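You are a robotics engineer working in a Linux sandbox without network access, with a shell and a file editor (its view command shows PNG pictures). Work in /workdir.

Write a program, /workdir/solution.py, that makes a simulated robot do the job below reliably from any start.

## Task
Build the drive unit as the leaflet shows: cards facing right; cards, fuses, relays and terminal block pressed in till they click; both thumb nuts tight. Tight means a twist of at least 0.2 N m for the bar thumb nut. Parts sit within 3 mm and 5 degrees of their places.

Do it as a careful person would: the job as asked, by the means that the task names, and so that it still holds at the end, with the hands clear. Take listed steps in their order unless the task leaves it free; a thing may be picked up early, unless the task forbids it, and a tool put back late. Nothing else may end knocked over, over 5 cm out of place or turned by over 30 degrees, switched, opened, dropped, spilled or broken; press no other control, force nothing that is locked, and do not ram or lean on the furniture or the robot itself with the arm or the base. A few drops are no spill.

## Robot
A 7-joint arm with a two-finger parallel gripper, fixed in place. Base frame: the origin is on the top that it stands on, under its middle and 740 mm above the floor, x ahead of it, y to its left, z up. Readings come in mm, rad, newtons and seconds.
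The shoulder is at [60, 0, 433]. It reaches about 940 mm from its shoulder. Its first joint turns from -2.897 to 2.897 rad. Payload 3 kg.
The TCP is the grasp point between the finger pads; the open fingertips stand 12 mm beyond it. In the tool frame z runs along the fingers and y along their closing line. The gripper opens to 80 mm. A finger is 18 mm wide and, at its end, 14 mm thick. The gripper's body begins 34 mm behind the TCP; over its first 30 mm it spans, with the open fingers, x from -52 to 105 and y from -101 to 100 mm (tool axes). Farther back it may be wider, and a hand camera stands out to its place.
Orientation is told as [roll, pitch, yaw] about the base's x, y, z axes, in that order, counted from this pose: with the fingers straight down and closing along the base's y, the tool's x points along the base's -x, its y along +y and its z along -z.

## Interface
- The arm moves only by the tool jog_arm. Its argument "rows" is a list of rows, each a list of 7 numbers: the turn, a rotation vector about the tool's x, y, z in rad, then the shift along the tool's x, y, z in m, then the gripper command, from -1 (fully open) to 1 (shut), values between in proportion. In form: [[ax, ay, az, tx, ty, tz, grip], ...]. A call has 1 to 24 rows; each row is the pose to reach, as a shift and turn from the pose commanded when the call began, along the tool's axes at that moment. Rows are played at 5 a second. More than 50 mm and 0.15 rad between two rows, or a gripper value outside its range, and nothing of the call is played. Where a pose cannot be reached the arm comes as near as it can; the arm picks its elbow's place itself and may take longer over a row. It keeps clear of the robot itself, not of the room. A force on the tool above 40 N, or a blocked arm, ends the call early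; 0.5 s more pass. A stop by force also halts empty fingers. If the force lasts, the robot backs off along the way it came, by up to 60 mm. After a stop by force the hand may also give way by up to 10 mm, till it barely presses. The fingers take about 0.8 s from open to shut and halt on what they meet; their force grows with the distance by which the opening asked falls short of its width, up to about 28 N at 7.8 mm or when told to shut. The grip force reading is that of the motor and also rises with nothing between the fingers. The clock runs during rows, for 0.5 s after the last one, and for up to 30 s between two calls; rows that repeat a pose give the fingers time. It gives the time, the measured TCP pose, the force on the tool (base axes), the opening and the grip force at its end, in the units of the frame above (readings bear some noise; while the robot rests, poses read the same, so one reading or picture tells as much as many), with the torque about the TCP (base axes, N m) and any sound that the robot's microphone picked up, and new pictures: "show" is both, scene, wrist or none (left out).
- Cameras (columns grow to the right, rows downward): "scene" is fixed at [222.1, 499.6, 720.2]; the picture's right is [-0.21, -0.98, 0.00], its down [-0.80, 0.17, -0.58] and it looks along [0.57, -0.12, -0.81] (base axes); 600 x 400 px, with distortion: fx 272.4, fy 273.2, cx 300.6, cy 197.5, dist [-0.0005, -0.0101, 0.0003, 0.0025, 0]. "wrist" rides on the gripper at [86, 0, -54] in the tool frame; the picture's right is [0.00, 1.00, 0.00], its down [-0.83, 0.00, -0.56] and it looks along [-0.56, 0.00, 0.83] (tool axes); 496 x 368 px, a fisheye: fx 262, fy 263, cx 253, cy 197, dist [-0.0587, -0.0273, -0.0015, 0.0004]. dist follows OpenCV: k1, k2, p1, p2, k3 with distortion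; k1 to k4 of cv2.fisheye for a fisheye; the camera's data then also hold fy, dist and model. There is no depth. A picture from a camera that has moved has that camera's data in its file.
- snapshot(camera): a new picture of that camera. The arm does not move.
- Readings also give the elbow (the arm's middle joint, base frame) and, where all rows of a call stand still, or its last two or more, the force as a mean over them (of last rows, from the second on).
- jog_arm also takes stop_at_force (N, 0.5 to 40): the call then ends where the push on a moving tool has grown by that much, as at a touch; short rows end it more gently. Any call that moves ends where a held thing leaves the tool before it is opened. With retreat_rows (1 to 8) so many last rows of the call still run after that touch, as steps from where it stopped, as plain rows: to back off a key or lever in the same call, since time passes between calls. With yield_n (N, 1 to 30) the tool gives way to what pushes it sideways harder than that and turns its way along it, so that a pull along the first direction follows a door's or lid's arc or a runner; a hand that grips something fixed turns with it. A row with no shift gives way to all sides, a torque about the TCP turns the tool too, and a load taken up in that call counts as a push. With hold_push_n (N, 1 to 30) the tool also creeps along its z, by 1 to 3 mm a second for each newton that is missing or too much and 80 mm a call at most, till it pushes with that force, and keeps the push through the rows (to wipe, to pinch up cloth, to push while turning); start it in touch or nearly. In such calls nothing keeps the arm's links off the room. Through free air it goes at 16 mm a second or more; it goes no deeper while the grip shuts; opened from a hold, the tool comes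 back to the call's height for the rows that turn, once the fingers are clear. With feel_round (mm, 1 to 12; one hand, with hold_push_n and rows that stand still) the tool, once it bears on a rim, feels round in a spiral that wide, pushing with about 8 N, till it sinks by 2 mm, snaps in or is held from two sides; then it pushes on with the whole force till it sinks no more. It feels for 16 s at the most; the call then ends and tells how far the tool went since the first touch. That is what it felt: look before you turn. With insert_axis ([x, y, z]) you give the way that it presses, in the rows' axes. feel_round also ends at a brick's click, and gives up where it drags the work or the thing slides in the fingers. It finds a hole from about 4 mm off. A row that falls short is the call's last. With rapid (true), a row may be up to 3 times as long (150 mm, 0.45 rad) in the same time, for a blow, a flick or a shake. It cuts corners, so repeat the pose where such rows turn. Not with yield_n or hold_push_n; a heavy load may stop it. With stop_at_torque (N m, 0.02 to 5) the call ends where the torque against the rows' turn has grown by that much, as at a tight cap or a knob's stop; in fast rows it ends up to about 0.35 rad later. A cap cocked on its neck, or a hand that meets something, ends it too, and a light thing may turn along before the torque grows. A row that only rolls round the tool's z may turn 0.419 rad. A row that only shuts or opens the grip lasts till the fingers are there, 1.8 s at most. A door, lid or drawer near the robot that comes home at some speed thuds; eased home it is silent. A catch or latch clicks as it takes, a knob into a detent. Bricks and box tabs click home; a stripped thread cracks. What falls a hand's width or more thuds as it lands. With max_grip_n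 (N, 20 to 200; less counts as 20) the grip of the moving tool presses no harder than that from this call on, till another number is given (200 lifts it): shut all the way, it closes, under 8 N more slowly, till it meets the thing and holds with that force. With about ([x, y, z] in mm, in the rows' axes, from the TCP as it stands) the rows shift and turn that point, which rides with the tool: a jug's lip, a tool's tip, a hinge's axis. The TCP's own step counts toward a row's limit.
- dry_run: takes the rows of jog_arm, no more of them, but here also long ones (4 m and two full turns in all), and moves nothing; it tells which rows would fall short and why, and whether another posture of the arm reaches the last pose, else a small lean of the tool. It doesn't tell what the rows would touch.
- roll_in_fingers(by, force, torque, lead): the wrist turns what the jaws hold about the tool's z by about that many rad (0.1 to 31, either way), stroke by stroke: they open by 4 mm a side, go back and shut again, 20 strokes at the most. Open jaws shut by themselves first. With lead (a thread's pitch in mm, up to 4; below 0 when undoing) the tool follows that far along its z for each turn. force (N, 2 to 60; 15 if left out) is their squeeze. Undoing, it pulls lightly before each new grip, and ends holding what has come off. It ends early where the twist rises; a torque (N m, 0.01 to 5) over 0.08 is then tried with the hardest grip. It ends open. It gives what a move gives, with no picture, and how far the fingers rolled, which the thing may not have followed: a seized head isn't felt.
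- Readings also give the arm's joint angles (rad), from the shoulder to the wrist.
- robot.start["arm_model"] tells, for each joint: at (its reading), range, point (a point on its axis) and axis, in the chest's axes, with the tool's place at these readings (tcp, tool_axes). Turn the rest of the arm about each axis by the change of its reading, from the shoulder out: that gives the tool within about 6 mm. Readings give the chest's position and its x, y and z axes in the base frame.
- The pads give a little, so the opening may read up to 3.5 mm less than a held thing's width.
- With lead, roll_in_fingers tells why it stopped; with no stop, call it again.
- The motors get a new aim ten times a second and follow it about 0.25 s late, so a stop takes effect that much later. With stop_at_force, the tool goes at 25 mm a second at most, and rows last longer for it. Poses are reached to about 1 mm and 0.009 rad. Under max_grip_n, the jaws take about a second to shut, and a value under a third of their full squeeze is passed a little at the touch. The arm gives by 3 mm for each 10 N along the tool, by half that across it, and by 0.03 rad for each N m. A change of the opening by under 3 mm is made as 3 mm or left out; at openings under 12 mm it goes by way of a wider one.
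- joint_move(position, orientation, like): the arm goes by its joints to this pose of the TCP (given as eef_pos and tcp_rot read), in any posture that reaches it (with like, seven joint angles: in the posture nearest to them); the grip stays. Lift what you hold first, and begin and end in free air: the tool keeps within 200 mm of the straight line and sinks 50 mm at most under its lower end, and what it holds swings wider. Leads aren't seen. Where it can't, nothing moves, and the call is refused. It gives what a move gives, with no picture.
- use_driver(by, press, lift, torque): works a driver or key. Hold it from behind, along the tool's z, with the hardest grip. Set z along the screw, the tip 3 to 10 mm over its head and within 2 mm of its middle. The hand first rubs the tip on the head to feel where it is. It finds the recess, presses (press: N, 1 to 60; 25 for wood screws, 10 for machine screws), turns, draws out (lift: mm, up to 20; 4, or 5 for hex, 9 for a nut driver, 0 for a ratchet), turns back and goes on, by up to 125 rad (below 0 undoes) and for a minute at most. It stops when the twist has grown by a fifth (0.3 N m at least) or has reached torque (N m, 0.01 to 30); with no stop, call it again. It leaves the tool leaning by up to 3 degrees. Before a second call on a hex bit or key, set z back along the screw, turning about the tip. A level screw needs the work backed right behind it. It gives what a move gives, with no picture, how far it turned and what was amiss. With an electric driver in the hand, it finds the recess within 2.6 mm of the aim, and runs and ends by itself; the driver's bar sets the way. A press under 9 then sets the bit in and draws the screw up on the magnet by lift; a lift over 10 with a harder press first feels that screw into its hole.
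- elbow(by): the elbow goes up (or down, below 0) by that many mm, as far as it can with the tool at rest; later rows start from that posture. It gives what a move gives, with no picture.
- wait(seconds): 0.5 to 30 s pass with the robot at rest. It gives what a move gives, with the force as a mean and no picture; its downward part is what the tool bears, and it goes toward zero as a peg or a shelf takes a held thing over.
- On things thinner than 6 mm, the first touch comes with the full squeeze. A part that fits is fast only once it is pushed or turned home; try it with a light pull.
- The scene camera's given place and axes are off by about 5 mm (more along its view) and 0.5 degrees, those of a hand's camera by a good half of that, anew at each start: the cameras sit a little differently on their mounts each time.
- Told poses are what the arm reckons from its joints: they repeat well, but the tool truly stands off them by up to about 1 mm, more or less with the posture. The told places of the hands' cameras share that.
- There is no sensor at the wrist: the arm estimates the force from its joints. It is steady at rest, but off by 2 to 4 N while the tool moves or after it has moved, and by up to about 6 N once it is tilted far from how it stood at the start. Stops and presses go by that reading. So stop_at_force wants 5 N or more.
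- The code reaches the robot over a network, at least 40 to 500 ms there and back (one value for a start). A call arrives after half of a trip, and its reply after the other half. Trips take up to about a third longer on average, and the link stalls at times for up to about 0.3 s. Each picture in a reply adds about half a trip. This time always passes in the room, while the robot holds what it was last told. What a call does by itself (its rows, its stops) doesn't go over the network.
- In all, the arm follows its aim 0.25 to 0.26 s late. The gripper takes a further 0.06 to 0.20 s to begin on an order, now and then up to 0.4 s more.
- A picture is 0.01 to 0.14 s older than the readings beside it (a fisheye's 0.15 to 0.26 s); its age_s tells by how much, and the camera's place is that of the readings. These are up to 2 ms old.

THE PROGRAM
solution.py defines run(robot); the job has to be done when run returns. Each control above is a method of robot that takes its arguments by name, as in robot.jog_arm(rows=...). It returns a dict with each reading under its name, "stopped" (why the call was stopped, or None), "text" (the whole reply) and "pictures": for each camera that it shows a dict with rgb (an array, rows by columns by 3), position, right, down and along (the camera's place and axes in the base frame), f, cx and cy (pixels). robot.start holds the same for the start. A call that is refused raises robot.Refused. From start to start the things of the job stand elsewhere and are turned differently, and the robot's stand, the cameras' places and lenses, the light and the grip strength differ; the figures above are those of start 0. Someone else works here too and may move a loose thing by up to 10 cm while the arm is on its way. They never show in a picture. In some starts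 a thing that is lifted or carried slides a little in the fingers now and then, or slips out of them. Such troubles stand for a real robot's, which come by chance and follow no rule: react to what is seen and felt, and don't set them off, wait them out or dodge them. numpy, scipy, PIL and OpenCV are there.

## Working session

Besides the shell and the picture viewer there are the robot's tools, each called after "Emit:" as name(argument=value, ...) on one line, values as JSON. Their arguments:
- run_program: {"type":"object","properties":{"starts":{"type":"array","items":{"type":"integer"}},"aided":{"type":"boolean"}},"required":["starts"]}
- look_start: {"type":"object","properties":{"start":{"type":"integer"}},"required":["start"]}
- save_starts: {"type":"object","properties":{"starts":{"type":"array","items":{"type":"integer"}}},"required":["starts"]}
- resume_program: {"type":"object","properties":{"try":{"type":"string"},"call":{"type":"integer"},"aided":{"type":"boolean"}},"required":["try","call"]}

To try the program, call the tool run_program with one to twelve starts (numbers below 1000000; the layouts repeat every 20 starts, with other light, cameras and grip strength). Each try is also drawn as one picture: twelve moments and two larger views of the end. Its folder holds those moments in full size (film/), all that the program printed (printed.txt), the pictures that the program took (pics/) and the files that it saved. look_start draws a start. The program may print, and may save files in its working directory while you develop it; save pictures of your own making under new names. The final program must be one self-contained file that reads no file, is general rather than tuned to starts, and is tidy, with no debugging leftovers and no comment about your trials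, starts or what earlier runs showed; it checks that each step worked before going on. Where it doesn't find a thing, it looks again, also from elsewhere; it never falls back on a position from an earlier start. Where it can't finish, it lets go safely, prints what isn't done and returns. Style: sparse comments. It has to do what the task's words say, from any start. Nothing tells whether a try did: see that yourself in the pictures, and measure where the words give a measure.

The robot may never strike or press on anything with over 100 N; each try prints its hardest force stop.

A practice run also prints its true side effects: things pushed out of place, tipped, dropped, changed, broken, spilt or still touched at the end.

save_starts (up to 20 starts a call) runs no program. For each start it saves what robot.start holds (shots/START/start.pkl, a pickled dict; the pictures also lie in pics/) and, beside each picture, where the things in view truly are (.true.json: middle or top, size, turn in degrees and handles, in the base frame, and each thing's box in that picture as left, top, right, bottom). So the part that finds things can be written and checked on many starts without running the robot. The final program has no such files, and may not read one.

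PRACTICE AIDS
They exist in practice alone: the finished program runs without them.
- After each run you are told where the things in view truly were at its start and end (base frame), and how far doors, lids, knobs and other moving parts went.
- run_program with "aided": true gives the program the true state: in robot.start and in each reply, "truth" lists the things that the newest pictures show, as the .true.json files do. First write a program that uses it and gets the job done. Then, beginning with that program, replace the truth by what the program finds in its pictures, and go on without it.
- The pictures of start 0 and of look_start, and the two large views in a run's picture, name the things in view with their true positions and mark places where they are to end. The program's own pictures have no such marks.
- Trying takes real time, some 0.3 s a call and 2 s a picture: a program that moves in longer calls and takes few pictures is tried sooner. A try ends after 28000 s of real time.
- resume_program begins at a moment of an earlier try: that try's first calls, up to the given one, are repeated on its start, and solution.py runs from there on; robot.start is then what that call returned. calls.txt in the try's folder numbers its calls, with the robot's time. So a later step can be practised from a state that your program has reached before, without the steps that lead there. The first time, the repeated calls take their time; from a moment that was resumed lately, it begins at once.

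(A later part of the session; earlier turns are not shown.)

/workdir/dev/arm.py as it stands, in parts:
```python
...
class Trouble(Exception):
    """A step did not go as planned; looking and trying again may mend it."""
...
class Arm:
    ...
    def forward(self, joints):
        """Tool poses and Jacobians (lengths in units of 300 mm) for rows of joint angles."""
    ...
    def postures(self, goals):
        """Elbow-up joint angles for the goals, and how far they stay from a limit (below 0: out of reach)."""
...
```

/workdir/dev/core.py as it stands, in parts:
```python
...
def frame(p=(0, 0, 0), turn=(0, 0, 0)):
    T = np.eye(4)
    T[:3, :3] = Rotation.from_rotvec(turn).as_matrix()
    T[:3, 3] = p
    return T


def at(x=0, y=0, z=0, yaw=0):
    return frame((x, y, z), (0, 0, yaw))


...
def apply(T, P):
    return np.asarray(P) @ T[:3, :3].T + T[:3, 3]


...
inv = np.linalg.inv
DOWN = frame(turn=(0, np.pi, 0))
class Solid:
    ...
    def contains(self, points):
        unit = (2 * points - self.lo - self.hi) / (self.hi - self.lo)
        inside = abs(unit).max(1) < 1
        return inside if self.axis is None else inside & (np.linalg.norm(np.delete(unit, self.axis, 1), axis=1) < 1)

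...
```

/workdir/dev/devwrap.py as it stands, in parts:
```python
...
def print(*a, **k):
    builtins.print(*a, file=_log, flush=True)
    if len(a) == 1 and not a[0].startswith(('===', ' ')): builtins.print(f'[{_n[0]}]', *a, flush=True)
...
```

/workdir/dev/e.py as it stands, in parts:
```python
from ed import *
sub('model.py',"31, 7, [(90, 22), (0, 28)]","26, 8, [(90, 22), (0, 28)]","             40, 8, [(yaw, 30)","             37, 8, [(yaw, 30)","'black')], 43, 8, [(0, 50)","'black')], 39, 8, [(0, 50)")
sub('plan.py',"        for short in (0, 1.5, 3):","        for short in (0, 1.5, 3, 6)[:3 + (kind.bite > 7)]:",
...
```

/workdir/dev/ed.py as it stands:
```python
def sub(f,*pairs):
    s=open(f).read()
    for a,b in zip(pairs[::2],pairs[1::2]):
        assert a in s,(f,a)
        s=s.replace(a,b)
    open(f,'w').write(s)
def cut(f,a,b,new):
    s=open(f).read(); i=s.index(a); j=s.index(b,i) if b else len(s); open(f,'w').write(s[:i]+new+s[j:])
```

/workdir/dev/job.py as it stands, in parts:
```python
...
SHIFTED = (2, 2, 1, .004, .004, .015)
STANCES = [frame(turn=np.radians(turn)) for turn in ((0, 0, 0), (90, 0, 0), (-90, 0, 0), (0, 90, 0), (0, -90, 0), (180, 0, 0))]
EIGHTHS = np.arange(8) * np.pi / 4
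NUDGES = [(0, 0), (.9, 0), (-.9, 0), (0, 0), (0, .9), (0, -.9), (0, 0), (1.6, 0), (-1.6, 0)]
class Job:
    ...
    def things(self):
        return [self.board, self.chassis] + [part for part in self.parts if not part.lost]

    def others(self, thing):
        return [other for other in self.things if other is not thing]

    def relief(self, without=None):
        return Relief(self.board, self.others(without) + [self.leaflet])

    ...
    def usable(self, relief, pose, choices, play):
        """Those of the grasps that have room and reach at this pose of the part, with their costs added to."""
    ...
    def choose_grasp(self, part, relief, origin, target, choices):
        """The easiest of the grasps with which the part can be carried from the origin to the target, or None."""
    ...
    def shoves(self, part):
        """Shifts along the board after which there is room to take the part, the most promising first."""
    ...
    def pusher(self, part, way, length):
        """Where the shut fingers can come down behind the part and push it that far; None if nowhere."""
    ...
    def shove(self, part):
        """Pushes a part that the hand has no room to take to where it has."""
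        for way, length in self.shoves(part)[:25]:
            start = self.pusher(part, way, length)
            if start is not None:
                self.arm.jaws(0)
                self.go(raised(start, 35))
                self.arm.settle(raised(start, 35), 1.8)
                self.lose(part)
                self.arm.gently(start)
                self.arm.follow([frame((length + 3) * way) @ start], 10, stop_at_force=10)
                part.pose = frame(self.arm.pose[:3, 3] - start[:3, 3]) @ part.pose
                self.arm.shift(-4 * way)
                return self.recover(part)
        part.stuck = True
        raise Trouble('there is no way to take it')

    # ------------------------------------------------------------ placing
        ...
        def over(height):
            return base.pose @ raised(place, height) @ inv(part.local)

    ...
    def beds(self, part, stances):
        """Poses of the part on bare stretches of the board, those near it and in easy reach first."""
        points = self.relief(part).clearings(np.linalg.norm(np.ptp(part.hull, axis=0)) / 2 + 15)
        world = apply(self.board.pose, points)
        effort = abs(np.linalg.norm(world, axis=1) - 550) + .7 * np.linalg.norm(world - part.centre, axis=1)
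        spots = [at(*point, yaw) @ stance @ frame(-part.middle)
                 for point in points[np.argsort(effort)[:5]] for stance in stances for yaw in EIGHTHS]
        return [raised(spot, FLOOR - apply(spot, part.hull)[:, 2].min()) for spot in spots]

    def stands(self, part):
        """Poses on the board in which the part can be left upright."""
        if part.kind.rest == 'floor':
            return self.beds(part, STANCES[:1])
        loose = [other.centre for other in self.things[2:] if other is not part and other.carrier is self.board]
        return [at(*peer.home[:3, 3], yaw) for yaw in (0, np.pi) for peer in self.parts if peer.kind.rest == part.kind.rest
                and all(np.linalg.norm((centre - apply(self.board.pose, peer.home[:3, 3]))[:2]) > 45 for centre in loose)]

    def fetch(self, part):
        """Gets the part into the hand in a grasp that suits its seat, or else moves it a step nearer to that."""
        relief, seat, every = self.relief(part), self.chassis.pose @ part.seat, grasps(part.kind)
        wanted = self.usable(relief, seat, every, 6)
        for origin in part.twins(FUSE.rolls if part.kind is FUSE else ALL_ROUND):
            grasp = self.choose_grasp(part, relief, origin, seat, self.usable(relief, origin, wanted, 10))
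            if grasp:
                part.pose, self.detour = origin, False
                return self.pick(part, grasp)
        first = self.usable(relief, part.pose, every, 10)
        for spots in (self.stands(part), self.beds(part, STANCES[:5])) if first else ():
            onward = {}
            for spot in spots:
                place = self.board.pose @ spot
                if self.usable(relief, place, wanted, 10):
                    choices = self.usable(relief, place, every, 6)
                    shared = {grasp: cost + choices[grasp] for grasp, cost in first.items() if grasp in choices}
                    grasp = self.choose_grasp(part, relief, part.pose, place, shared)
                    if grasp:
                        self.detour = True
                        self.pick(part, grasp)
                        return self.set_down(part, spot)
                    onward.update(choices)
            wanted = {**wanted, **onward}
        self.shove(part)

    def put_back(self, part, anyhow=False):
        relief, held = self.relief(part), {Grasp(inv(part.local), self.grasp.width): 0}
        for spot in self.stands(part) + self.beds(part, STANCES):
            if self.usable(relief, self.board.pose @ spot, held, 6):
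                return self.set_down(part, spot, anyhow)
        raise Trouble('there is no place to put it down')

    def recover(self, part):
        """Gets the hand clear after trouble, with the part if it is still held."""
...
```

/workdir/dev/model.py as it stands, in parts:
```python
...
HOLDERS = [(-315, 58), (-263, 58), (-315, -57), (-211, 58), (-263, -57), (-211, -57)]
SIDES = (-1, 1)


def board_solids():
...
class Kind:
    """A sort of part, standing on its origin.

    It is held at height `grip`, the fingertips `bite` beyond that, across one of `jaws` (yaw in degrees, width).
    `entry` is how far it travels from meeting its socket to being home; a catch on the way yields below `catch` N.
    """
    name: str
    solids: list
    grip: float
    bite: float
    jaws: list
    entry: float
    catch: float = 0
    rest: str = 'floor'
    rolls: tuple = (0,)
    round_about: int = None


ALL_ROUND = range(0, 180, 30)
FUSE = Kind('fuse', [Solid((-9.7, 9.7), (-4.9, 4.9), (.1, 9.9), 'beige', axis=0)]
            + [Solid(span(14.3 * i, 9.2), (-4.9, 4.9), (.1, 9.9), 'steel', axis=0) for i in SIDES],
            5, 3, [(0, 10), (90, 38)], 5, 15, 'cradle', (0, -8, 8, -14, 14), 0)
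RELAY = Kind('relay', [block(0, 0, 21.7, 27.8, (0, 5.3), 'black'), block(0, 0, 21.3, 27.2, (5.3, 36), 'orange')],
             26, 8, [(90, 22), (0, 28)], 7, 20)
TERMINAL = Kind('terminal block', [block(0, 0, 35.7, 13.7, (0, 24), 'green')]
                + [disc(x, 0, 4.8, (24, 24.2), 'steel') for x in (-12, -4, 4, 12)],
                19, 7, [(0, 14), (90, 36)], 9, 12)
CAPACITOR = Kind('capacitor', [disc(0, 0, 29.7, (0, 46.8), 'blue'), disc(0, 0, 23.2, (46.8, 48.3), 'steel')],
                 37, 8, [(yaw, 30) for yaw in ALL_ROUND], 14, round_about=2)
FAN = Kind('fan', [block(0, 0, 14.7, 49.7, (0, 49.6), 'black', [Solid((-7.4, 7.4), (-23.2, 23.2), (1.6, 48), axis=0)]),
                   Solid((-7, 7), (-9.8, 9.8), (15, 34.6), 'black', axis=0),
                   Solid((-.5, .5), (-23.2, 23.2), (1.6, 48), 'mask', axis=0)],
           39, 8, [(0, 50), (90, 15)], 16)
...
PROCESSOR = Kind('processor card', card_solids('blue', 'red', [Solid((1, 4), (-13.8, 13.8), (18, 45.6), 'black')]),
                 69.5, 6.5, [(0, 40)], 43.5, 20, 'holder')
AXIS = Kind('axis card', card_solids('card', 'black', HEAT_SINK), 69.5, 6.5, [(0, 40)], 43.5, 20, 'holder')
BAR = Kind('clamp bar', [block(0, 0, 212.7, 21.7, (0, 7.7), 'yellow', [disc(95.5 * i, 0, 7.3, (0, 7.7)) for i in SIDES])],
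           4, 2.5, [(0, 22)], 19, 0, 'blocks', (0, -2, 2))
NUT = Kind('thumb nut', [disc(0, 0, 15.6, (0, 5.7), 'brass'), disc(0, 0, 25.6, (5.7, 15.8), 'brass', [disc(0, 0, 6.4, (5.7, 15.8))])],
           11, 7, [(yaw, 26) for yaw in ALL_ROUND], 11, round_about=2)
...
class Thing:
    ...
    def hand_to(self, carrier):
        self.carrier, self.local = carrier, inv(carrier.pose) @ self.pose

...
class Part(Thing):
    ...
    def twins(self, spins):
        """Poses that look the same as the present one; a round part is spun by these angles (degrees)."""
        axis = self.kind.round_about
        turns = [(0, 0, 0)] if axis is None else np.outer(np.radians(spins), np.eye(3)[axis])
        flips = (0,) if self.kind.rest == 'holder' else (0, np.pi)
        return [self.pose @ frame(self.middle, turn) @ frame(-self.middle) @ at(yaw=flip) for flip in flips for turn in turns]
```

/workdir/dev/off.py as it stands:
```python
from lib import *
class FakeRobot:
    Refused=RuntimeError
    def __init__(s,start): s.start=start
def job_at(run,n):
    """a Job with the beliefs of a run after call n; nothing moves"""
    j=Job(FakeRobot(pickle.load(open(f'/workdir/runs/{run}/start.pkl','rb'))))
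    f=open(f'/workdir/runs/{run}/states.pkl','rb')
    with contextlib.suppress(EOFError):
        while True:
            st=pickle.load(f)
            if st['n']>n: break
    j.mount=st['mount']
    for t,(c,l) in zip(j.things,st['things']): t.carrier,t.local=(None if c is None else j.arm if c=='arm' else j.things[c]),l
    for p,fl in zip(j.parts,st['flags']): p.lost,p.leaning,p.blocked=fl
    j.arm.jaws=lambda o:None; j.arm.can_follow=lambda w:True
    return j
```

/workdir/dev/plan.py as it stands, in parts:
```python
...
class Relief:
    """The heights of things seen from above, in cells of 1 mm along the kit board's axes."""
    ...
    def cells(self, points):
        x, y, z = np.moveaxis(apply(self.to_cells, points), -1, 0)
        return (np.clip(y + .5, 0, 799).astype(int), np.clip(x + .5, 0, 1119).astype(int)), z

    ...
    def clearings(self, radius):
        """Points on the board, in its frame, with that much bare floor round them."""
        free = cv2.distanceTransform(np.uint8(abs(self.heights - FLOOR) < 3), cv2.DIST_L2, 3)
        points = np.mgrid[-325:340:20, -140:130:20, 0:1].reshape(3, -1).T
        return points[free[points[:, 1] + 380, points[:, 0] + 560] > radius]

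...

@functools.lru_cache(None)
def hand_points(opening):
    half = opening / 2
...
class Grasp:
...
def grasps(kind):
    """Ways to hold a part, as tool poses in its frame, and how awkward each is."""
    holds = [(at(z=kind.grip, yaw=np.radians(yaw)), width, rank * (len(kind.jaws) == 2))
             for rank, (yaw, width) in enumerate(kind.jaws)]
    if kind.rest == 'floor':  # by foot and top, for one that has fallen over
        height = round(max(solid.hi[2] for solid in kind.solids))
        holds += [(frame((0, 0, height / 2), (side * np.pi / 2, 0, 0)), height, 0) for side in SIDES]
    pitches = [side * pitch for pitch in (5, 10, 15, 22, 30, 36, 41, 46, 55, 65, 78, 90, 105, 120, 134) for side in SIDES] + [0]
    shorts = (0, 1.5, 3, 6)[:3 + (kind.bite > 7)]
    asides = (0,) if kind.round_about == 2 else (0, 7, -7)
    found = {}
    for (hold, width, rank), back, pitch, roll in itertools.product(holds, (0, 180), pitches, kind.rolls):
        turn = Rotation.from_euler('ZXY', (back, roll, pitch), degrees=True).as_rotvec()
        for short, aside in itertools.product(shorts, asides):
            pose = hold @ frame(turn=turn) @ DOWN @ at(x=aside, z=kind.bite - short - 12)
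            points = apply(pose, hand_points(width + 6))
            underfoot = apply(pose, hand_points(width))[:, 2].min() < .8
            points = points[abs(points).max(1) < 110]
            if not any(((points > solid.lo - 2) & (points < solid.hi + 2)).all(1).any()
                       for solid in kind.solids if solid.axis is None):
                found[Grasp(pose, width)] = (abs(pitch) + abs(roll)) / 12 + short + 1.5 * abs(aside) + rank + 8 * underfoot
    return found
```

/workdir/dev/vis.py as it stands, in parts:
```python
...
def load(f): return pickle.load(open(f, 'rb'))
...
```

View /workdir/pics/q51.png

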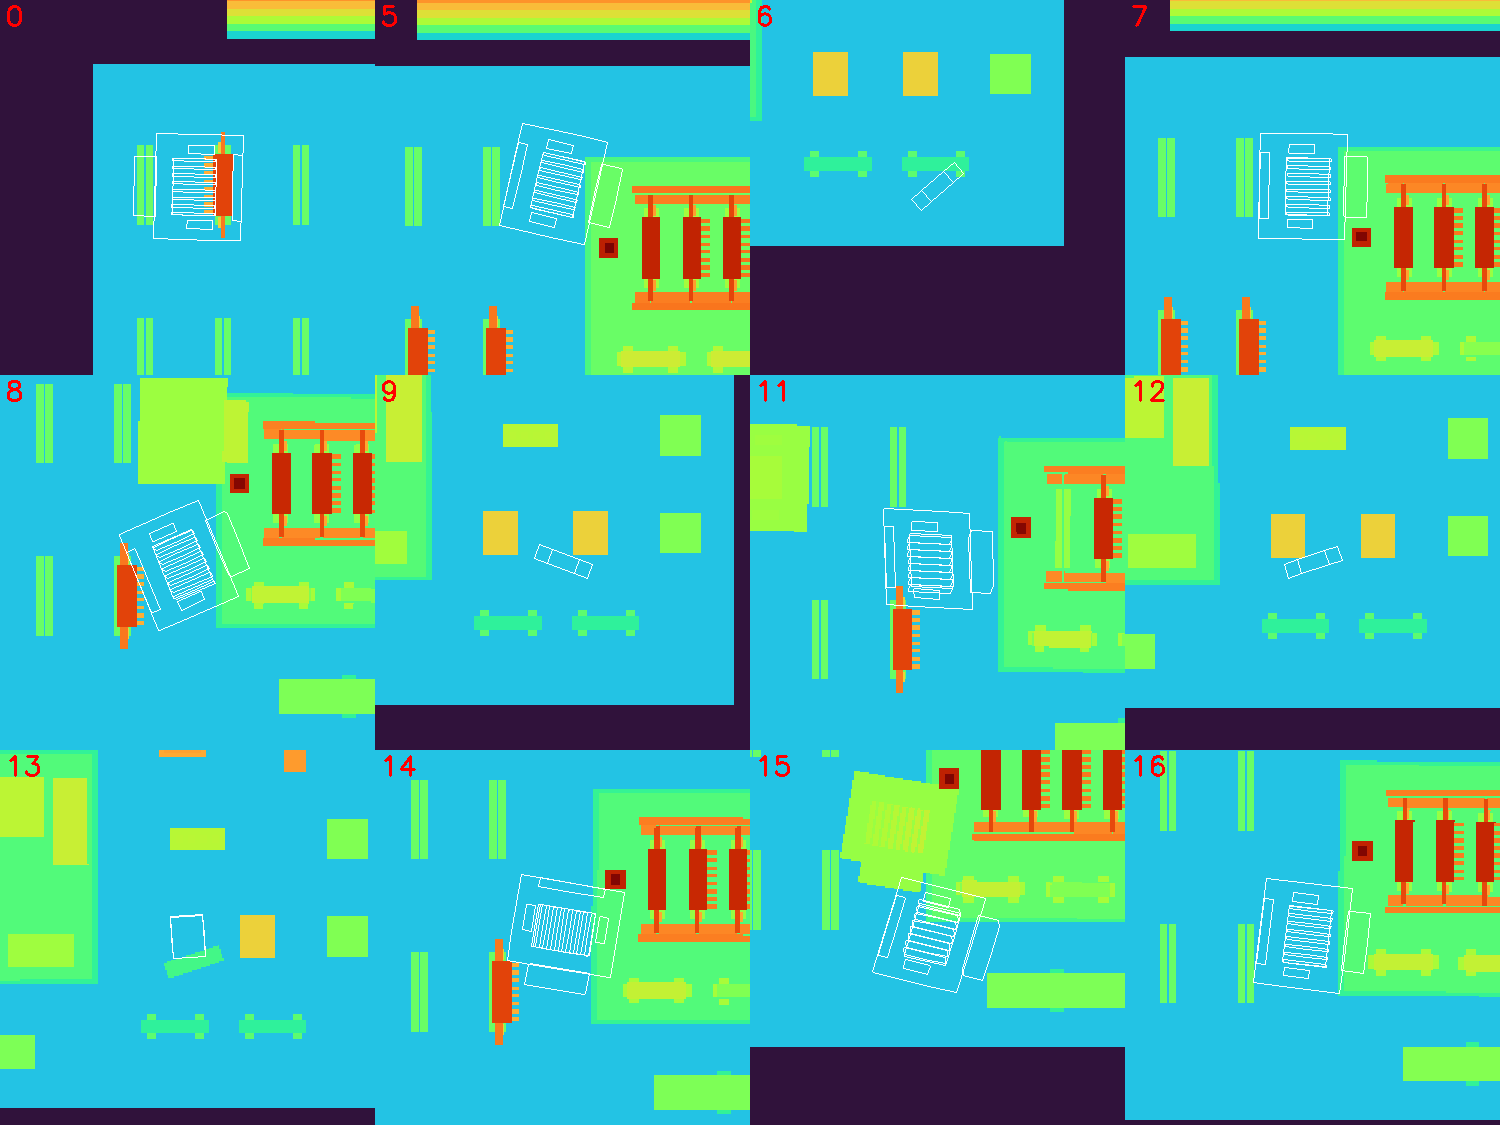

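```bash
cd /workdir/dev; cat > e61.py <<'E'
from ed import *
cut('plan.py','@functools.lru_cache(None)\ndef grasps',None,'''def holds_of(kind):
    """Where the fingers can close on a part: the pose, the width and a rank; some suit only a part that has fallen."""
    holds = [(at(z=kind.grip, yaw=np.radians(yaw)), width, rank * (len(kind.jaws) == 2))
             for rank, (yaw, width) in enumerate(kind.jaws)]
    if kind.rest == 'floor':
        height = round(max(solid.hi[2] for solid in kind.solids))
        holds += [(frame((0, 0, height / 2), (side * np.pi / 2, 0, 0)), height, 0) for side in SIDES]
    if kind is AXIS:
        holds += [(frame((9.5, 0, 31.6), (0, np.pi / 2, 0)), 38, 6)]
    return holds


@functools.lru_cache(None)
def grasps(kind):
    """Ways to hold a part, as tool poses in its frame, and how awkward each is."""
    pitches = [side * pitch for pitch in (5, 10, 15, 22, 30, 36, 41, 46, 55, 65, 78, 90, 105, 120, 134) for side in SIDES]
    asides = (0,) if kind.round_about == 2 else (0, 7, -7, 14, -14) if kind is FUSE else (0, 7, -7)
    found = {}
    for (hold, width, rank), back, pitch, roll in itertools.product(holds_of(kind), (0, 180), pitches + [0], kind.rolls):
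        turn = Rotation.from_euler('ZXY', (back, roll, pitch), degrees=True).as_rotvec()
        shorts = (0, 1.5, 3, 6, 8)[:5 if kind.rest == 'holder' and abs(pitch) > 100 else 3 + (kind.bite > 7)]
        for short, aside in itertools.product(shorts, asides):
            pose = hold @ frame(turn=turn) @ DOWN @ at(x=aside, z=kind.bite - short - 12)
            points = apply(pose, hand_points(width + 6))
            underfoot = apply(pose, hand_points(width))[:, 2].min() < .8
            points = points[abs(points).max(1) < 110]
            if pinches(kind, pose) and not any(((points > solid.lo - 2) & (points < solid.hi + 2)).all(1).any()
                                               for solid in kind.solids if solid.axis is None):
                found[Grasp(pose, width)] = (abs(pitch) + abs(roll)) / 12 + short + 1.5 * abs(aside) + rank + 8 * underfoot
    return found


def pinches(kind, pose):
    """Whether enough of the part lies between the pads."""
    points = apply(pose, np.mgrid[-8:9:2, 0:1, -4:12:1].reshape(3, -1).T)
    return np.any([solid.contains(points) for solid in kind.solids], 0).sum() >= 12
''')
sub('job.py','''        points = self.relief(part).clearings(np.linalg.norm(np.ptp(part.hull, axis=0)) / 2 + 15)
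''','''        reach = max(np.linalg.norm(np.ptp(apply(stance, part.hull), axis=0)[:2]) for stance in stances) / 2
        points = self.relief(part).clearings(reach + 10)
''')
E
python3 e61.py; cat > q52.py <<'E'
from off import *
exec(open('old/plan_033.py').read().split('@functools.lru_cache(None)\ndef grasps')[1].join(['def grasps0','']))
for kind in (FUSE,RELAY,TERMINAL,CAPACITOR,FAN,PROCESSOR,AXIS,BAR,NUT):
    t=time.time(); g=grasps(kind); t=time.time()-t; g0=grasps0(kind)
    lost=[(round(c,1),x) for x,c in g0.items() if not pinches(kind,x.pose)]
    print(kind.name,len(g0),len(g),f'{t:.1f}s','old ones dropped',len(lost),'cheapest',min([c for c,_ in lost],default=None))
E
export OMP_NUM_THREADS=1 OPENBLAS_NUM_THREADS=1; python3 q52.py; grep -n "def contains" -A10 core.py
```

```text
fuse 5220 6116 9.0s old ones dropped 492 cheapest 14.5
relay 2784 2976 3.8s old ones dropped 0 cheapest None
terminal block 2088 2232 3.0s old ones dropped 0 cheapest None
capacitor 1856 1984 2.1s old ones dropped 0 cheapest None
fan 2736 2908 3.4s old ones dropped 0 cheapest None
processor card 382 414 0.9s old ones dropped 0 cheapest None
axis card 382 414 2.2s old ones dropped 0 cheapest None
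clamp bar 662 608 2.0s old ones dropped 54 cheapest 14.8
thumb nut 1392 1488 1.5s old ones dropped 0 cheapest None
71:    def contains(self, points):
72-        unit = (2 * points - self.lo - self.hi) / (self.hi - self.lo)
73-        inside = abs(unit).max(1) < 1
74-        return inside if self.axis is None else inside & (np.linalg.norm(np.delete(unit, self.axis, 1), axis=1) < 1)
75-
76-    def crossing(self, eye, ray):
77-        """Distances at which rays enter and leave, and the faces there."""
78-        spans = []
79-        for k in range(3) if self.axis is None else [self.axis]:
80-            a, b = (self.lo[k] - eye[k]) / ray[k], (self.hi[k] - eye[k]) / ray[k]
81-            spans.append((np.minimum(a, b), np.maximum(a, b)))
```

```bash
cd /workdir/dev; cat > e62.py <<'E'
from ed import *
cut('plan.py','def pinches',None,'''def pinches(kind, pose):
    """Whether enough of the part lies between the pads."""
    points = apply(pose, np.mgrid[-8:9:2, -2:3:2, -4:12:1].reshape(3, -1).T)
    return np.any([solid.contains(points) for solid in kind.solids], 0).sum() >= 36
''')
sub('plan.py','frame((9.5, 0, 31.6)','frame((11.5, 0, 31.6)')
cut('job.py','    def stands(self','    def put_back','''    def stands(self, part):
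        """Poses on the board in which the part can be left upright."""
        if part.kind.rest == 'floor':
            return self.beds(part, STANCES[:1])
        loose = [other.centre for other in self.things[2:] if other is not part and other.carrier is self.board]
        return [at(*peer.home[:3, 3], yaw) for yaw in (0, np.pi) for peer in self.parts if peer.kind.rest == part.kind.rest
                and all(np.linalg.norm((centre - apply(self.board.pose, peer.home[:3, 3]))[:2]) > 45 for centre in loose)]

    def shift_to(self, part, spot, first):
        """Moves the part to a spot on the board with one of these grasps; False if none will do there."""
        relief, place = self.relief(part), self.board.pose @ spot
        grasp = self.choose_grasp(part, relief, part.pose, place, self.usable(relief, place, first, 6))
        if grasp:
            self.detour = True
            self.pick(part, grasp)
            self.set_down(part, spot)
        return bool(grasp)

    def make_room(self, part):
        """Sets aside a loose neighbour that keeps the hand from the part; False if that would not help."""
        for other in self.things[2:]:
            if other is not part and other.carrier is self.board and np.linalg.norm(other.centre - part.centre) < 90:
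                without = Relief(self.board, [thing for thing in self.others(part) if thing is not other] + [self.leaflet])
                if self.usable(without, part.pose, grasps(part.kind), 10):
                    first = self.usable(self.relief(other), other.pose, grasps(other.kind), 10)
                    for spot in self.stands(other):
                        if np.linalg.norm(apply(self.board.pose @ spot, other.middle) - part.centre) > 90:
                            if self.shift_to(other, spot, first):
                                return True
        return False

    def fetch(self, part):
        """Gets the part into the hand in a grasp that suits its seat, or else moves it a step nearer to that."""
        relief, seat, every = self.relief(part), self.chassis.pose @ part.seat, grasps(part.kind)
        wanted = self.usable(relief, seat, every, 6)
        for origin in part.twins(FUSE.rolls if part.kind is FUSE else ALL_ROUND):
            grasp = self.choose_grasp(part, relief, origin, seat, self.usable(relief, origin, wanted, 10))
            if grasp:
                part.pose, self.detour = origin, False
                return self.pick(part, grasp)
        first = self.usable(relief, part.pose, every, 10)
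        for spots in (self.stands(part), self.beds(part, part.kind.stances)) if first else ():
            onward = {}
            for spot in spots:
                place = self.board.pose @ spot
                if self.usable(relief, place, wanted, 10):
                    if self.shift_to(part, spot, first):
                        return
                    onward.update(self.usable(relief, place, every, 6))
            wanted = {**wanted, **onward}
        if not (self.make_room(part) or self.shove(part)):
            part.stuck = True
            raise Trouble('there is no way to take it')

''')
sub('job.py','''                return self.recover(part)
        part.stuck = True
        raise Trouble('there is no way to take it')
''','''                self.recover(part)
                return True
        return False
''','to where it has."""','to where it has; False if it cannot be."""',
'self.beds(part, STANCES):','self.beds(part, part.kind.stances):',
'STANCES = [frame(turn=np.radians(turn)) for turn in ((0, 0, 0), (90, 0, 0), (-90, 0, 0), (0, 90, 0), (0, -90, 0), (180, 0, 0))]\n','')
sub('model.py','SIDES = (-1, 1)\n','SIDES = (-1, 1)\nSTANCES = [frame(turn=np.radians(turn)) for turn in ((0, 0, 0), (90, 0, 0), (-90, 0, 0), (0, 90, 0), (0, -90, 0), (180, 0, 0))]\n',
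'''    round_about: int = None
''','''    round_about: int = None

    @property
    def stances(self):
        """The ways in which it can be laid on the bare board without falling over."""
        return STANCES[3:5] if self.rest == 'holder' else STANCES[:5]
''')
E
python3 e62.py; cat > q53.py <<'E'
"""ideal play-out of the recovery plans for the stuck cases"""
from off import *
import sys
cases=pickle.load(open(os.environ.get('CASES','stuck.pkl'),'rb'))
def euler(g): return f"{Rotation.from_matrix((g.pose@inv(DOWN))[:3,:3]).as_euler('ZXY',degrees=True).round()} {g.pose[:3,3].round(1)} w{g.width}"
def play(j,p):
    out=[]
    def pick(part,g): out.append(f'pick {part.name[:5]} {euler(g)}'); j.grasp=g; part.hand_to(j.arm)
    def set_down(part,spot): out.append(f'down {apply(spot,part.middle).round()} up {spot[:3,2].round(1)} x {spot[:3,0].round(1)}'); part.carrier,part.local=j.board,spot
    def shove(part):
        for way,length in j.shoves(part)[:25]:
            if j.pusher(part,way,length) is not None:
                out.append(f'shove {(inv(j.board.pose)[:3,:3]@way*length).round()}'); part.pose=frame(way*length)@part.pose; return True
    j.pick,j.set_down,j.shove=pick,set_down,shove
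    for _ in range(6):
        try: j.fetch(p)
        except Trouble: return out+['STUCK']
        if p.carrier is j.arm: return out+['OK']
    return out+['LOOP']
if __name__=='__main__':
  for i,(run,k,n) in enumerate(cases):
    if sys.argv[1:] and str(i) not in sys.argv[1:]: continue
    j=job_at(run,n+1); p=j.parts[k]; p.lost=False; t=time.time()
    print(i,run[4:],p.name[:5],apply(p.local,p.middle).round(),*play(j,p),f'{time.time()-t:.0f}s',sep=' | ',flush=True)
E
export OMP_NUM_THREADS=1 OPENBLAS_NUM_THREADS=1; (python3 q53.py 0 3 5 6 7 8 9 10 > /tmp/a.txt 2>&1 &  python3 q53.py 11 12 13 14 15 16 17 18 > /tmp/b.txt 2>&1; wait); cat /tmp/a.txt /tmp/b.txt | tr -s ' '
```

```text
0 | start41 | axis | [-286. 57. 25.] | pick axis [180. 0. 36.] [-3.2 0. 73.9] w40 | down [-318. -57. 44.] up [0. 0. 1.] x [-1. 0. 0.] | pick axis [180. -0. 134.] [-14.6 0. 65.2] w40 | down [215. -20. 17.] up [-0.7 -0.7 0. ] x [-0. -0. -1.] | pick axis [ -0. 0. -41.] [-8.9 0. 69.1] w40 | down [215. -20. 17.] up [-0.7 -0.7 0. ] x [-0. -0. -1.] | pick axis [ -0. 0. -41.] [-8.9 0. 69.1] w40 | down [215. -20. 17.] up [-0.7 -0.7 0. ] x [-0. -0. -1.] | pick axis [ -0. 0. -41.] [-8.9 0. 69.1] w40 | down [215. -20. 17.] up [-0.7 -0.7 0. ] x [-0. -0. -1.] | pick axis [ -0. 0. -41.] [-8.9 0. 69.1] w40 | down [215. -20. 17.] up [-0.7 -0.7 0. ] x [-0. -0. -1.] | LOOP | 44s
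3 | start43 | axis | [-366. -54. 10.] | pick axis [-0. 0. 36.] [ 3.2 0. 73.9] w40 | down [-312. 58. 44.] up [0. 0. 1.] x [1. 0. 0.] | STUCK | 10s
5 | start44 | axis | [-162. 59. 19.] | STUCK | 1s
6 | start46 | fuse | [ 267. -121. 14.] | STUCK | 21s
7 | start46 | axis | [-164. 53. 18.] | STUCK | 0s
8 | start46 | axis | [-166. -34. 22.] | STUCK | 1s
9 | start47 | fuse | [238. -65. 13.] | pick fuse [-0. 0. -5.] [-15. 0. 15.7] w10 | down [-145. -120. 13.] up [0. 0. 1.] x [1. 0. 0.] | pick fuse [ 0. 8. -0.] [-0. -1.7 16.9] w10 | OK | 12s
10 | start47 | proce | [-307. 52. 24.] | STUCK | 4s
11 | start47 | axis | [-184. -4. 22.] | STUCK | 3s
12 | start50 | fuse | [213. -64. 12.] | pick fuse [ 0. 8. -0.] [14. -1.7 16.9] w10 | down [-145. -120. 13.] up [0. 0. 1.] x [1. 0. 0.] | pick fuse [ 0. 8. -0.] [-0. -1.7 16.9] w10 | OK | 22s
13 | start50 | relay | [209. -47. 27.] | pick relay [-0. 0. 0.] [-0. 0. 30.] w28 | down [ 135. -120. 26.] up [0. 0. 1.] x [1. 0. 0.] | STUCK | 137s
14 | start50 | axis | [-166. -19. 22.] | pick axis [-0. 0. 41.] [ 4.6 0. 74.8] w40 | down [-312. 58. 44.] up [0. 0. 1.] x [1. 0. 0.] | STUCK | 25s
15 | start50 | axis | [-138. -87. 23.] | STUCK | 5s
16 | start52 | axis | [-165. -39. 18.] | STUCK | 1s
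17 | start55 | proce | [199. 59. 13.] | shove [ 8. -18. 0.] | shove [ 8. 18. -0.] | shove [ -8. -18. 0.] | shove [ 8. 18. -0.] | shove [ -8. -18. 0.] | shove [ 8. 18. -0.] | LOOP | 28s
18 | start55 | axis | [-165. 52. 17.] | STUCK | 0s
```

```bash
cd /workdir/dev; cat > q54.py <<'E'
from off import *
import sys
cases=pickle.load(open('stuck.pkl','rb'))
for i in map(int,sys.argv[1:]):
    run,k,n=cases[i]; j=job_at(run,n+1); p=j.parts[k]; p.lost=False; relief=j.relief(p); B=inv(j.board.pose)
    print('case',i)
    rows=[]
    for g,c in grasps(p.kind).items():
        T=p.pose@g.pose
        if T[2,2]>-.5: continue
        P=hand_points(g.width+4); cells,z=relief.cells(apply(T,P)); d=relief.heights[cells]+1-z
        rows.append((int((d>0).sum()),d.max(),g,P[np.argmax(d)],apply(B@T,P[np.argmax(d)]),j.arm.postures([T])[1][0]))
    for m,d,g,h,w,mg in sorted(rows,key=lambda r:r[0])[:7]:
        print(' ',m,round(d,1),Rotation.from_matrix((g.pose@inv(DOWN))[:3,:3]).as_euler('ZXY',degrees=True).round(),g.pose[:3,3].round(1),g.width,'hand',h.round(),'at',w.round(),round(mg,2))
E
export OMP_NUM_THREADS=1 OPENBLAS_NUM_THREADS=1; python3 q54.py 16 8 14 7 15
```

```text
case 16
  0 -2.2 [180.  -0. 134.] [-13.1   0.   66.5] 40 hand [ -9. -36.  12.] at [-129.   -7.   23.] -1.0
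  0 -3.4 [180.  -0. 134.] [-14.6   0.   65.2] 40 hand [ -9. -36.  12.] at [-130.   -7.   24.] -1.0
  6 30.9 [180.  -0. 134.] [-11.    0.   68.6] 40 hand [  9. -24.  12.] at [-117.  -20.   35.] -1.0
  24 34.1 [180.  -0. 134.] [-9.9  0.  69.7] 40 hand [  6. -24.  12.] at [-117.  -20.   32.] -1.0
  31 37.4 [180.  -0. 134.] [-8.8  0.  70.7] 40 hand [  3. -24.  12.] at [-118.  -20.   28.] -1.0
  42 36.1 [  -0.    0. -120.] [-15.2   0.   68.8] 40 hand [-16.  62. -34.] at [-135.   21.   76.] -1.0
  42 36.1 [180.   0. 120.] [-15.2   0.   68.8] 40 hand [ 16. -62. -34.] at [-135.   21.   76.] -1.0
case 8
  30 82.9 [180.   0. 105.] [-12.9   0.   73.3] 40 hand [  9. -36.  12.] at [-136.   19.   29.] -1.0
  42 86.1 [180.   0. 105.] [-10.    0.   74.1] 40 hand [  6. -32.  12.] at [-136.   15.   26.] -1.0
  50 87.8 [180.   0. 105.] [-8.6  0.  74.4] 40 hand [  6. -34.  12.] at [-136.   16.   24.] -1.0
  58 71.6 [-180.   -0.   90.] [-8.5  0.  69.5] 40 hand [  9. -32.  12.] at [-139.   12.   22.] -1.0
  60 60.0 [  -0.    0. -120.] [-15.2   0.   68.8] 40 hand [-6. 30. 12.] at [-139.   12.   33.] -1.0
  72 89.5 [180.   0. 105.] [-7.1  0.  74.8] 40 hand [  6. -36.  12.] at [-136.   18.   22.] -1.0
  74 62.3 [  -0.    0. -120.] [-13.5   0.   69.8] 40 hand [-6. 34. 12.] at [-139.   16.   31.] -1.0
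case 14
  0 -0.8 [-0.  0. 95.] [20.   0.  30.9] 38 hand [-21. -61. -47.] at [-110.   -2.   93.] 0.05
  0 -0.3 [-0.  0. 90.] [20.   0.  31.6] 38 hand [ 16.  36. -34.] at [-210.  -26.   67.] 0.08
  0 -0.8 [180.  -0. -95.] [20.   0.  30.9] 38 hand [ 21.  61. -47.] at [-110.   -2.   93.] 0.05
  0 -0.3 [180.   0. -90.] [20.  -0.  31.6] 38 hand [-16. -36. -34.] at [-210.  -26.   67.] 0.08
  1 2.0 [-0.  0. 85.] [19.1  0.  25.2] 38 hand [ 16.  36. -34.] at [-209.  -23.   65.] 0.13
  1 0.5 [-0.  0. 85.] [20.6  0.  25.4] 38 hand [ 16.  36. -34.] at [-210.  -23.   66.] 0.13
  1 0.6 [-0.  0. 95.] [18.5  0.  31. ] 38 hand [-21. -61. -47.] at [-110.   -2.   91.] 0.05
case 7
  63 84.0 [  -0.    0. -120.] [-15.2   0.   68.8] 40 hand [  9. -32.  12.] at [-135.   20.   29.] -1.0
  63 84.0 [180.   0. 120.] [-15.2   0.   68.8] 40 hand [-9. 32. 12.] at [-135.   20.   29.] -1.0
  64 89.0 [180.   0. 120.] [-9.6  0.  72.1] 40 hand [-9. 32. 12.] at [-131.   20.   24.] -1.0
  67 87.9 [180.   0. 120.] [-10.9   0.   71.3] 40 hand [-9. 32. 12.] at [-132.   20.   25.] -1.0
  70 90.2 [180.   0. 120.] [-8.3  0.  72.8] 40 hand [-9. 32. 12.] at [-130.   20.   22.] -1.0
  73 85.6 [180.   0. 120.] [-13.5   0.   69.8] 40 hand [-9. 32. 12.] at [-134.   20.   27.] -1.0
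  78 85.6 [  -0.    0. -120.] [-13.5   0.   69.8] 40 hand [  9. -32.  12.] at [-134.   20.   27.] -1.0
case 15
  26 8.3 [180.  -0. 134.] [-14.6   0.   65.2] 40 hand [ 6. 34. 12.] at [-106. -132.   16.] -1.0
  39 11.5 [  -0.    0. -120.] [-15.2   0.   68.8] 40 hand [ -6. -36.  12.] at [-105. -134.   13.] 0.21
  39 11.5 [180.   0. 120.] [-15.2   0.   68.8] 40 hand [ 6. 36. 12.] at [-105. -134.   13.] 0.19
  40 10.5 [180.  -0. 134.] [-13.1   0.   66.5] 40 hand [ 6. 36. 12.] at [-106. -134.   14.] -1.0
  52 13.5 [  -0.    0. -120.] [-13.5   0.   69.8] 40 hand [ -3. -34.  12.] at [-106. -130.   11.] 0.2
  52 13.5 [180.   0. 120.] [-13.5   0.   69.8] 40 hand [ 3. 34. 12.] at [-106. -130.   11.] 0.19
  62 10.5 [  -0.    0. -134.] [-14.6   0.   65.2] 40 hand [ 98. -20. -47.] at [-215.  -82.   12.] -1.0
```

```bash
cd /workdir/dev; cat > q55.py <<'E'
from off import *
cases=pickle.load(open('stuck.pkl','rb'))
run,k,n=cases[16]; j=job_at(run,n+1); a=j.arm
m=a.robot.start['arm_model']; print(np.array(m['range']).T); print(a.pivots.round(), a.zero)
lo,hi=np.array(m['range']).T
def anyik(T,N=60):
    r=np.random.default_rng(0); q=r.uniform(lo,hi,(N,7)); q[:,3]=2.5; q[:,0]=r.uniform(-1.5,1.5,N); q[:,1]=r.uniform(-.5,1,N)
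    for it in range(80):
        F,J=a.forward(q); miss=np.c_[(T[:3,3]-F[:,:3,3])/300,Rotation.from_matrix(T[:3,:3]@F[:,:3,:3].transpose(0,2,1)).as_rotvec()]
        Jt=J.transpose(0,2,1); s=(Jt@np.linalg.solve(J@Jt+1e-3*np.eye(6),miss[...,None]))[...,0]
        q=np.clip(q+s/np.maximum(1,abs(s).max(1,keepdims=True)/.4),lo,hi)
    ok=np.linalg.norm(miss,axis=1)<.003; mg=np.where(ok,np.c_[q-lo,hi-q].min(1),-1); b=np.argmax(mg); return mg[b],q[b]
for r in (200,250,300,350,400,450):
    row=[];row2=[]
    for tilt in (-40,-30,-15,0,15,30,45):
        T=at(60+r,0,35)@frame(turn=(0,-np.radians(tilt),0))@DOWN
        row.append(a.postures([T])[1][0]); mg,q=anyik(T); row2.append(mg)
        if r==300 and tilt in(0,30): print('   ',tilt,T[:3,2],q)
    print(r,np.array(row),np.array(row2))
E
export OMP_NUM_THREADS=1 OPENBLAS_NUM_THREADS=1; python3 q55.py
```

```text
[[-2.86 -1.73 -2.86  0.1  -2.86 -0.58 -3.65]
 [ 2.86  1.73  2.86  3.04  2.86  3.12  2.08]]
[[  60.    0.  433.]
 [  60.    0.  433.]
 [   1.  -26.  742.]
 [  76.  -58.  754.]
 [ 374. -136.  510.]
 [ 374. -136.  510.]
 [ 460. -154.  403.]] [ 0.42 -0.21 -0.81  2.61 -0.23  0.69 -0.2 ]
200 [ 0.34  0.23  0.09 -1.   -1.   -1.   -1.  ] [ 0.46  0.36  0.37  0.32  0.11 -1.    0.11]
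250 [ 0.48  0.36  0.21  0.09 -1.   -1.   -1.  ] [ 0.57  0.48  0.37  0.41  0.25 -1.    0.12]
    0 [ 0.  0. -1.] [ 0.4   0.68 -0.12  2.51  2.07  0.09 -1.76]
    30 [ 0.5   0.   -0.87] [ 1.36  1.   -0.7   2.73  2.86  0.77 -1.96]
300 [ 0.62  0.5   0.34  0.22 -1.   -1.   -1.  ] [ 0.69  0.6   0.48  0.53  0.37 -1.   -1.  ]
350 [ 0.78  0.65  0.47  0.35 -1.   -1.   -1.  ] [ 0.82  0.72  0.6   0.56  0.5   0.07 -1.  ]
400 [ 0.94  0.81  0.62  0.48  0.06 -1.   -1.  ] [ 0.94  0.85  0.72  0.65  0.63  0.18 -1.  ]
450 [ 0.86  0.94  0.78  0.61  0.19 -1.   -1.  ] [ 0.86  0.94  0.85  0.77  0.77  0.28 -1.  ]
```

```bash
cd /workdir/dev; cat > e63.py <<'E'
from ed import *
sub('plan.py','''        shorts = (0, 1.5, 3, 6, 8)[:5 if kind.rest == 'holder' and abs(pitch) > 100 else 3 + (kind.bite > 7)]
''','','''    asides = (0,) if kind.round_about == 2''','''    shorts = (0, 1.5, 3, 6)[:3 + (kind.bite > 7)]
    asides = (0,) if kind.round_about == 2''',
'''    found = {}
    for (hold''','''    found = ledge_grasps() if kind.rest == 'holder' else {}
    for (hold''','''def pinches(''','''def ledge_grasps():
    """Ways to lift a card that lies flat: across the height of its handle, with a fingertip just over its face."""
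    found = {}
    for face, back, pitch, aside in itertools.product(SIDES, (0, np.pi), np.linspace(-.7, .7, 9), range(-18, 19, 6)):
        hold = frame((1.7 * face, aside, 64.8), (0, face * np.pi / 2, 0)) @ at(yaw=back + np.pi / 2)
        corner = hold @ frame(turn=(0, pitch, 0)) @ at(x=-9 * np.sign(pitch), z=12) @ DOWN
        if abs(aside) < 18 or pitch:
            found[Grasp(corner, 14)] = 20 + 15 * abs(pitch) + abs(aside) / 4
    return found


def pinches(''')
E
python3 e63.py; export OMP_NUM_THREADS=1 OPENBLAS_NUM_THREADS=1; python3 - <<'E'
from off import *
G=ledge_grasps(); print(len(G))
for g in list(G)[::17]:
    P=apply(g.pose,hand_points(14)); s=np.sign(g.pose[0,3])
    pts=apply(g.pose,np.mgrid[-8:9:2,-2:3:2,-4:12:1].reshape(3,-1).T)
    print(g.pose[:3,3],g.pose[:3,1],g.pose[:3,2],'low',(P[:,0]*s).min().round(2),np.any([x.contains(pts) for x in AXIS.solids],0).sum())
E
python3 q54.py 16 8 7 5 11 15 18 | cut -c1-110 | awk '/case/{n=0} n++<4'
```

```text
244
[-16.68 -18.85  64.8 ] [-0.  0. -1.] [ 0.76  0.64 -0.  ] low -15.02 21
[-16.06   4.34  64.8 ] [-0.  0. -1.] [ 0.94  0.34 -0.  ] low 1.7 30
[-15.08 -18.77  64.8 ] [-0.  0. -1.] [ 0.98 -0.17 -0.  ] low 1.7 33
[-16.59   4.23  64.8 ] [-0.  0. -1.] [ 0.87 -0.5  -0.  ] low 1.7 24
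[-16.59 -19.77  64.8 ] [ 0. -0.  1.] [ 0.87 -0.5  -0.  ] low 1.7 18
[-15.08  -6.77  64.8 ] [ 0. -0.  1.] [ 0.98 -0.17 -0.  ] low 1.7 54
[-16.06  -7.66  64.8 ] [ 0. -0.  1.] [ 0.94  0.34 -0.  ] low 1.7 30
[-16.68   5.15  64.8 ] [ 0. -0.  1.] [ 0.76  0.64 -0.  ] low 1.7 21
[ 16.06 -13.66  64.8 ] [-0.  0.  1.] [-0.94  0.34 -0.  ] low 1.7 30
[13.7  6.  64.8] [-0.  0.  1.] [-1.  0. -0.] low 1.7 108
[ 16.59 -13.77  64.8 ] [-0.  0.  1.] [-0.87 -0.5  -0.  ] low 1.7 24
[16.68  6.85 64.8 ] [ 0. -0. -1.] [-0.76 -0.64 -0.  ] low -15.02 21
[ 15.08 -24.77  64.8 ] [ 0. -0. -1.] [-0.98 -0.17 -0.  ] low 1.7 9
[15.08 18.77 64.8 ] [ 0. -0. -1.] [-0.98  0.17 -0.  ] low 1.7 33
[ 16.68 -12.85  64.8 ] [ 0. -0. -1.] [-0.76  0.64 -0.  ] low 1.7 21
case 16
  0 -2.5 [120. -90.   0.] [-16.6   1.8  64.8] 14 hand [ 10. -25.   1.] at [-114.  -51.   38.] 0.53
  0 -6.6 [110. -90.   0.] [-16.1   4.3  64.8] 14 hand [ 9. -9. 12.] at [-128.  -43.   27.] 0.56
  0 -5.5 [100. -90.   0.] [-15.1   6.8  64.8] 14 hand [ 3.  9. 12.] at [-145.  -35.   26.] 0.47
case 8
  38 24.8 [130. -90.   0.] [-16.7 -18.8  64.8] 14 hand [  0. -23.  12.] at [-116.  -22.   40.] 0.53
  38 24.8 [-50.  90.   0.] [-16.7 -18.8  64.8] 14 hand [ 0. 23. 12.] at [-116.  -22.   40.] 0.65
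  42 86.1 [180.   0. 105.] [-10.    0.   74.1] 40 hand [  6. -32.  12.] at [-136.   15.   26.] -1.0
case 7
  6 12.3 [100. -90.   0.] [-15.1  24.8  64.8] 14 hand [ 54. -14. -66.] at [-135.   17.  100.] 0.11
  8 27.4 [ 60. -90.   0.] [-16.6  16.2  64.8] 14 hand [  6. -21.  12.] at [-117.   58.   38.] 0.26
  10 11.1 [100. -90.   0.] [-15.1  18.8  64.8] 14 hand [ 46. -14. -66.] at [-135.   19.  102.] 0.12
case 5
  32 34.7 [ 60. -90.   0.] [-16.6  16.2  64.8] 14 hand [  0. -19.  12.] at [-114.   58.   33.] -1.0
  57 16.2 [100. -90.   0.] [-15.1  24.8  64.8] 14 hand [ 46. -14. -66.] at [-135.   20.   98.] 0.2
  58 36.3 [ 70. -90.   0.] [-16.1  13.7  64.8] 14 hand [  0. -17.  12.] at [-116.   58.   31.] 0.31
case 11
  47 14.1 [-50.  90.   0.] [-16.7 -18.8  64.8] 14 hand [ 14.  98. -36.] at [-48. -15.  64.] 0.45
  56 19.6 [130. -90.   0.] [-16.7 -18.8  64.8] 14 hand [-42. -13. -44.] at [-128.   14.   92.] 0.45
  110 18.4 [-50.  90.   0.] [-16.7 -12.8  64.8] 14 hand [  7.  98. -36.] at [-48. -17.  60.] 0.45
case 15
  0 -1.6 [110. -90.   0.] [-16.1  10.3  64.8] 14 hand [105. -24. -47.] at [-114. -203.    3.] 0.6
  0 -3.8 [110. -90.   0.] [-16.1  16.3  64.8] 14 hand [105. -24. -47.] at [-113. -198.    5.] 0.58
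  0 -5.9 [110. -90.   0.] [-16.1  22.3  64.8] 14 hand [105. -24. -47.] at [-111. -192.    7.] 0.57
case 18
  30 36.0 [ 60. -90.   0.] [-16.6  16.2  64.8] 14 hand [ -3. -23.  12.] at [-113.   59.   30.] 0.26
  33 15.2 [100. -90.   0.] [-15.1  24.8  64.8] 14 hand [ 46. -14. -66.] at [-134.   19.   97.] 0.24
  54 37.3 [ 70. -90.   0.] [-16.1  13.7  64.8] 14 hand [ -3. -19.  12.] at [-117.   59.   28.] 0.12<sys>:0: UserWarning: Gimbal lock detected. Setting third angle to zero since it is not possible to uniquely determine all angles.
```

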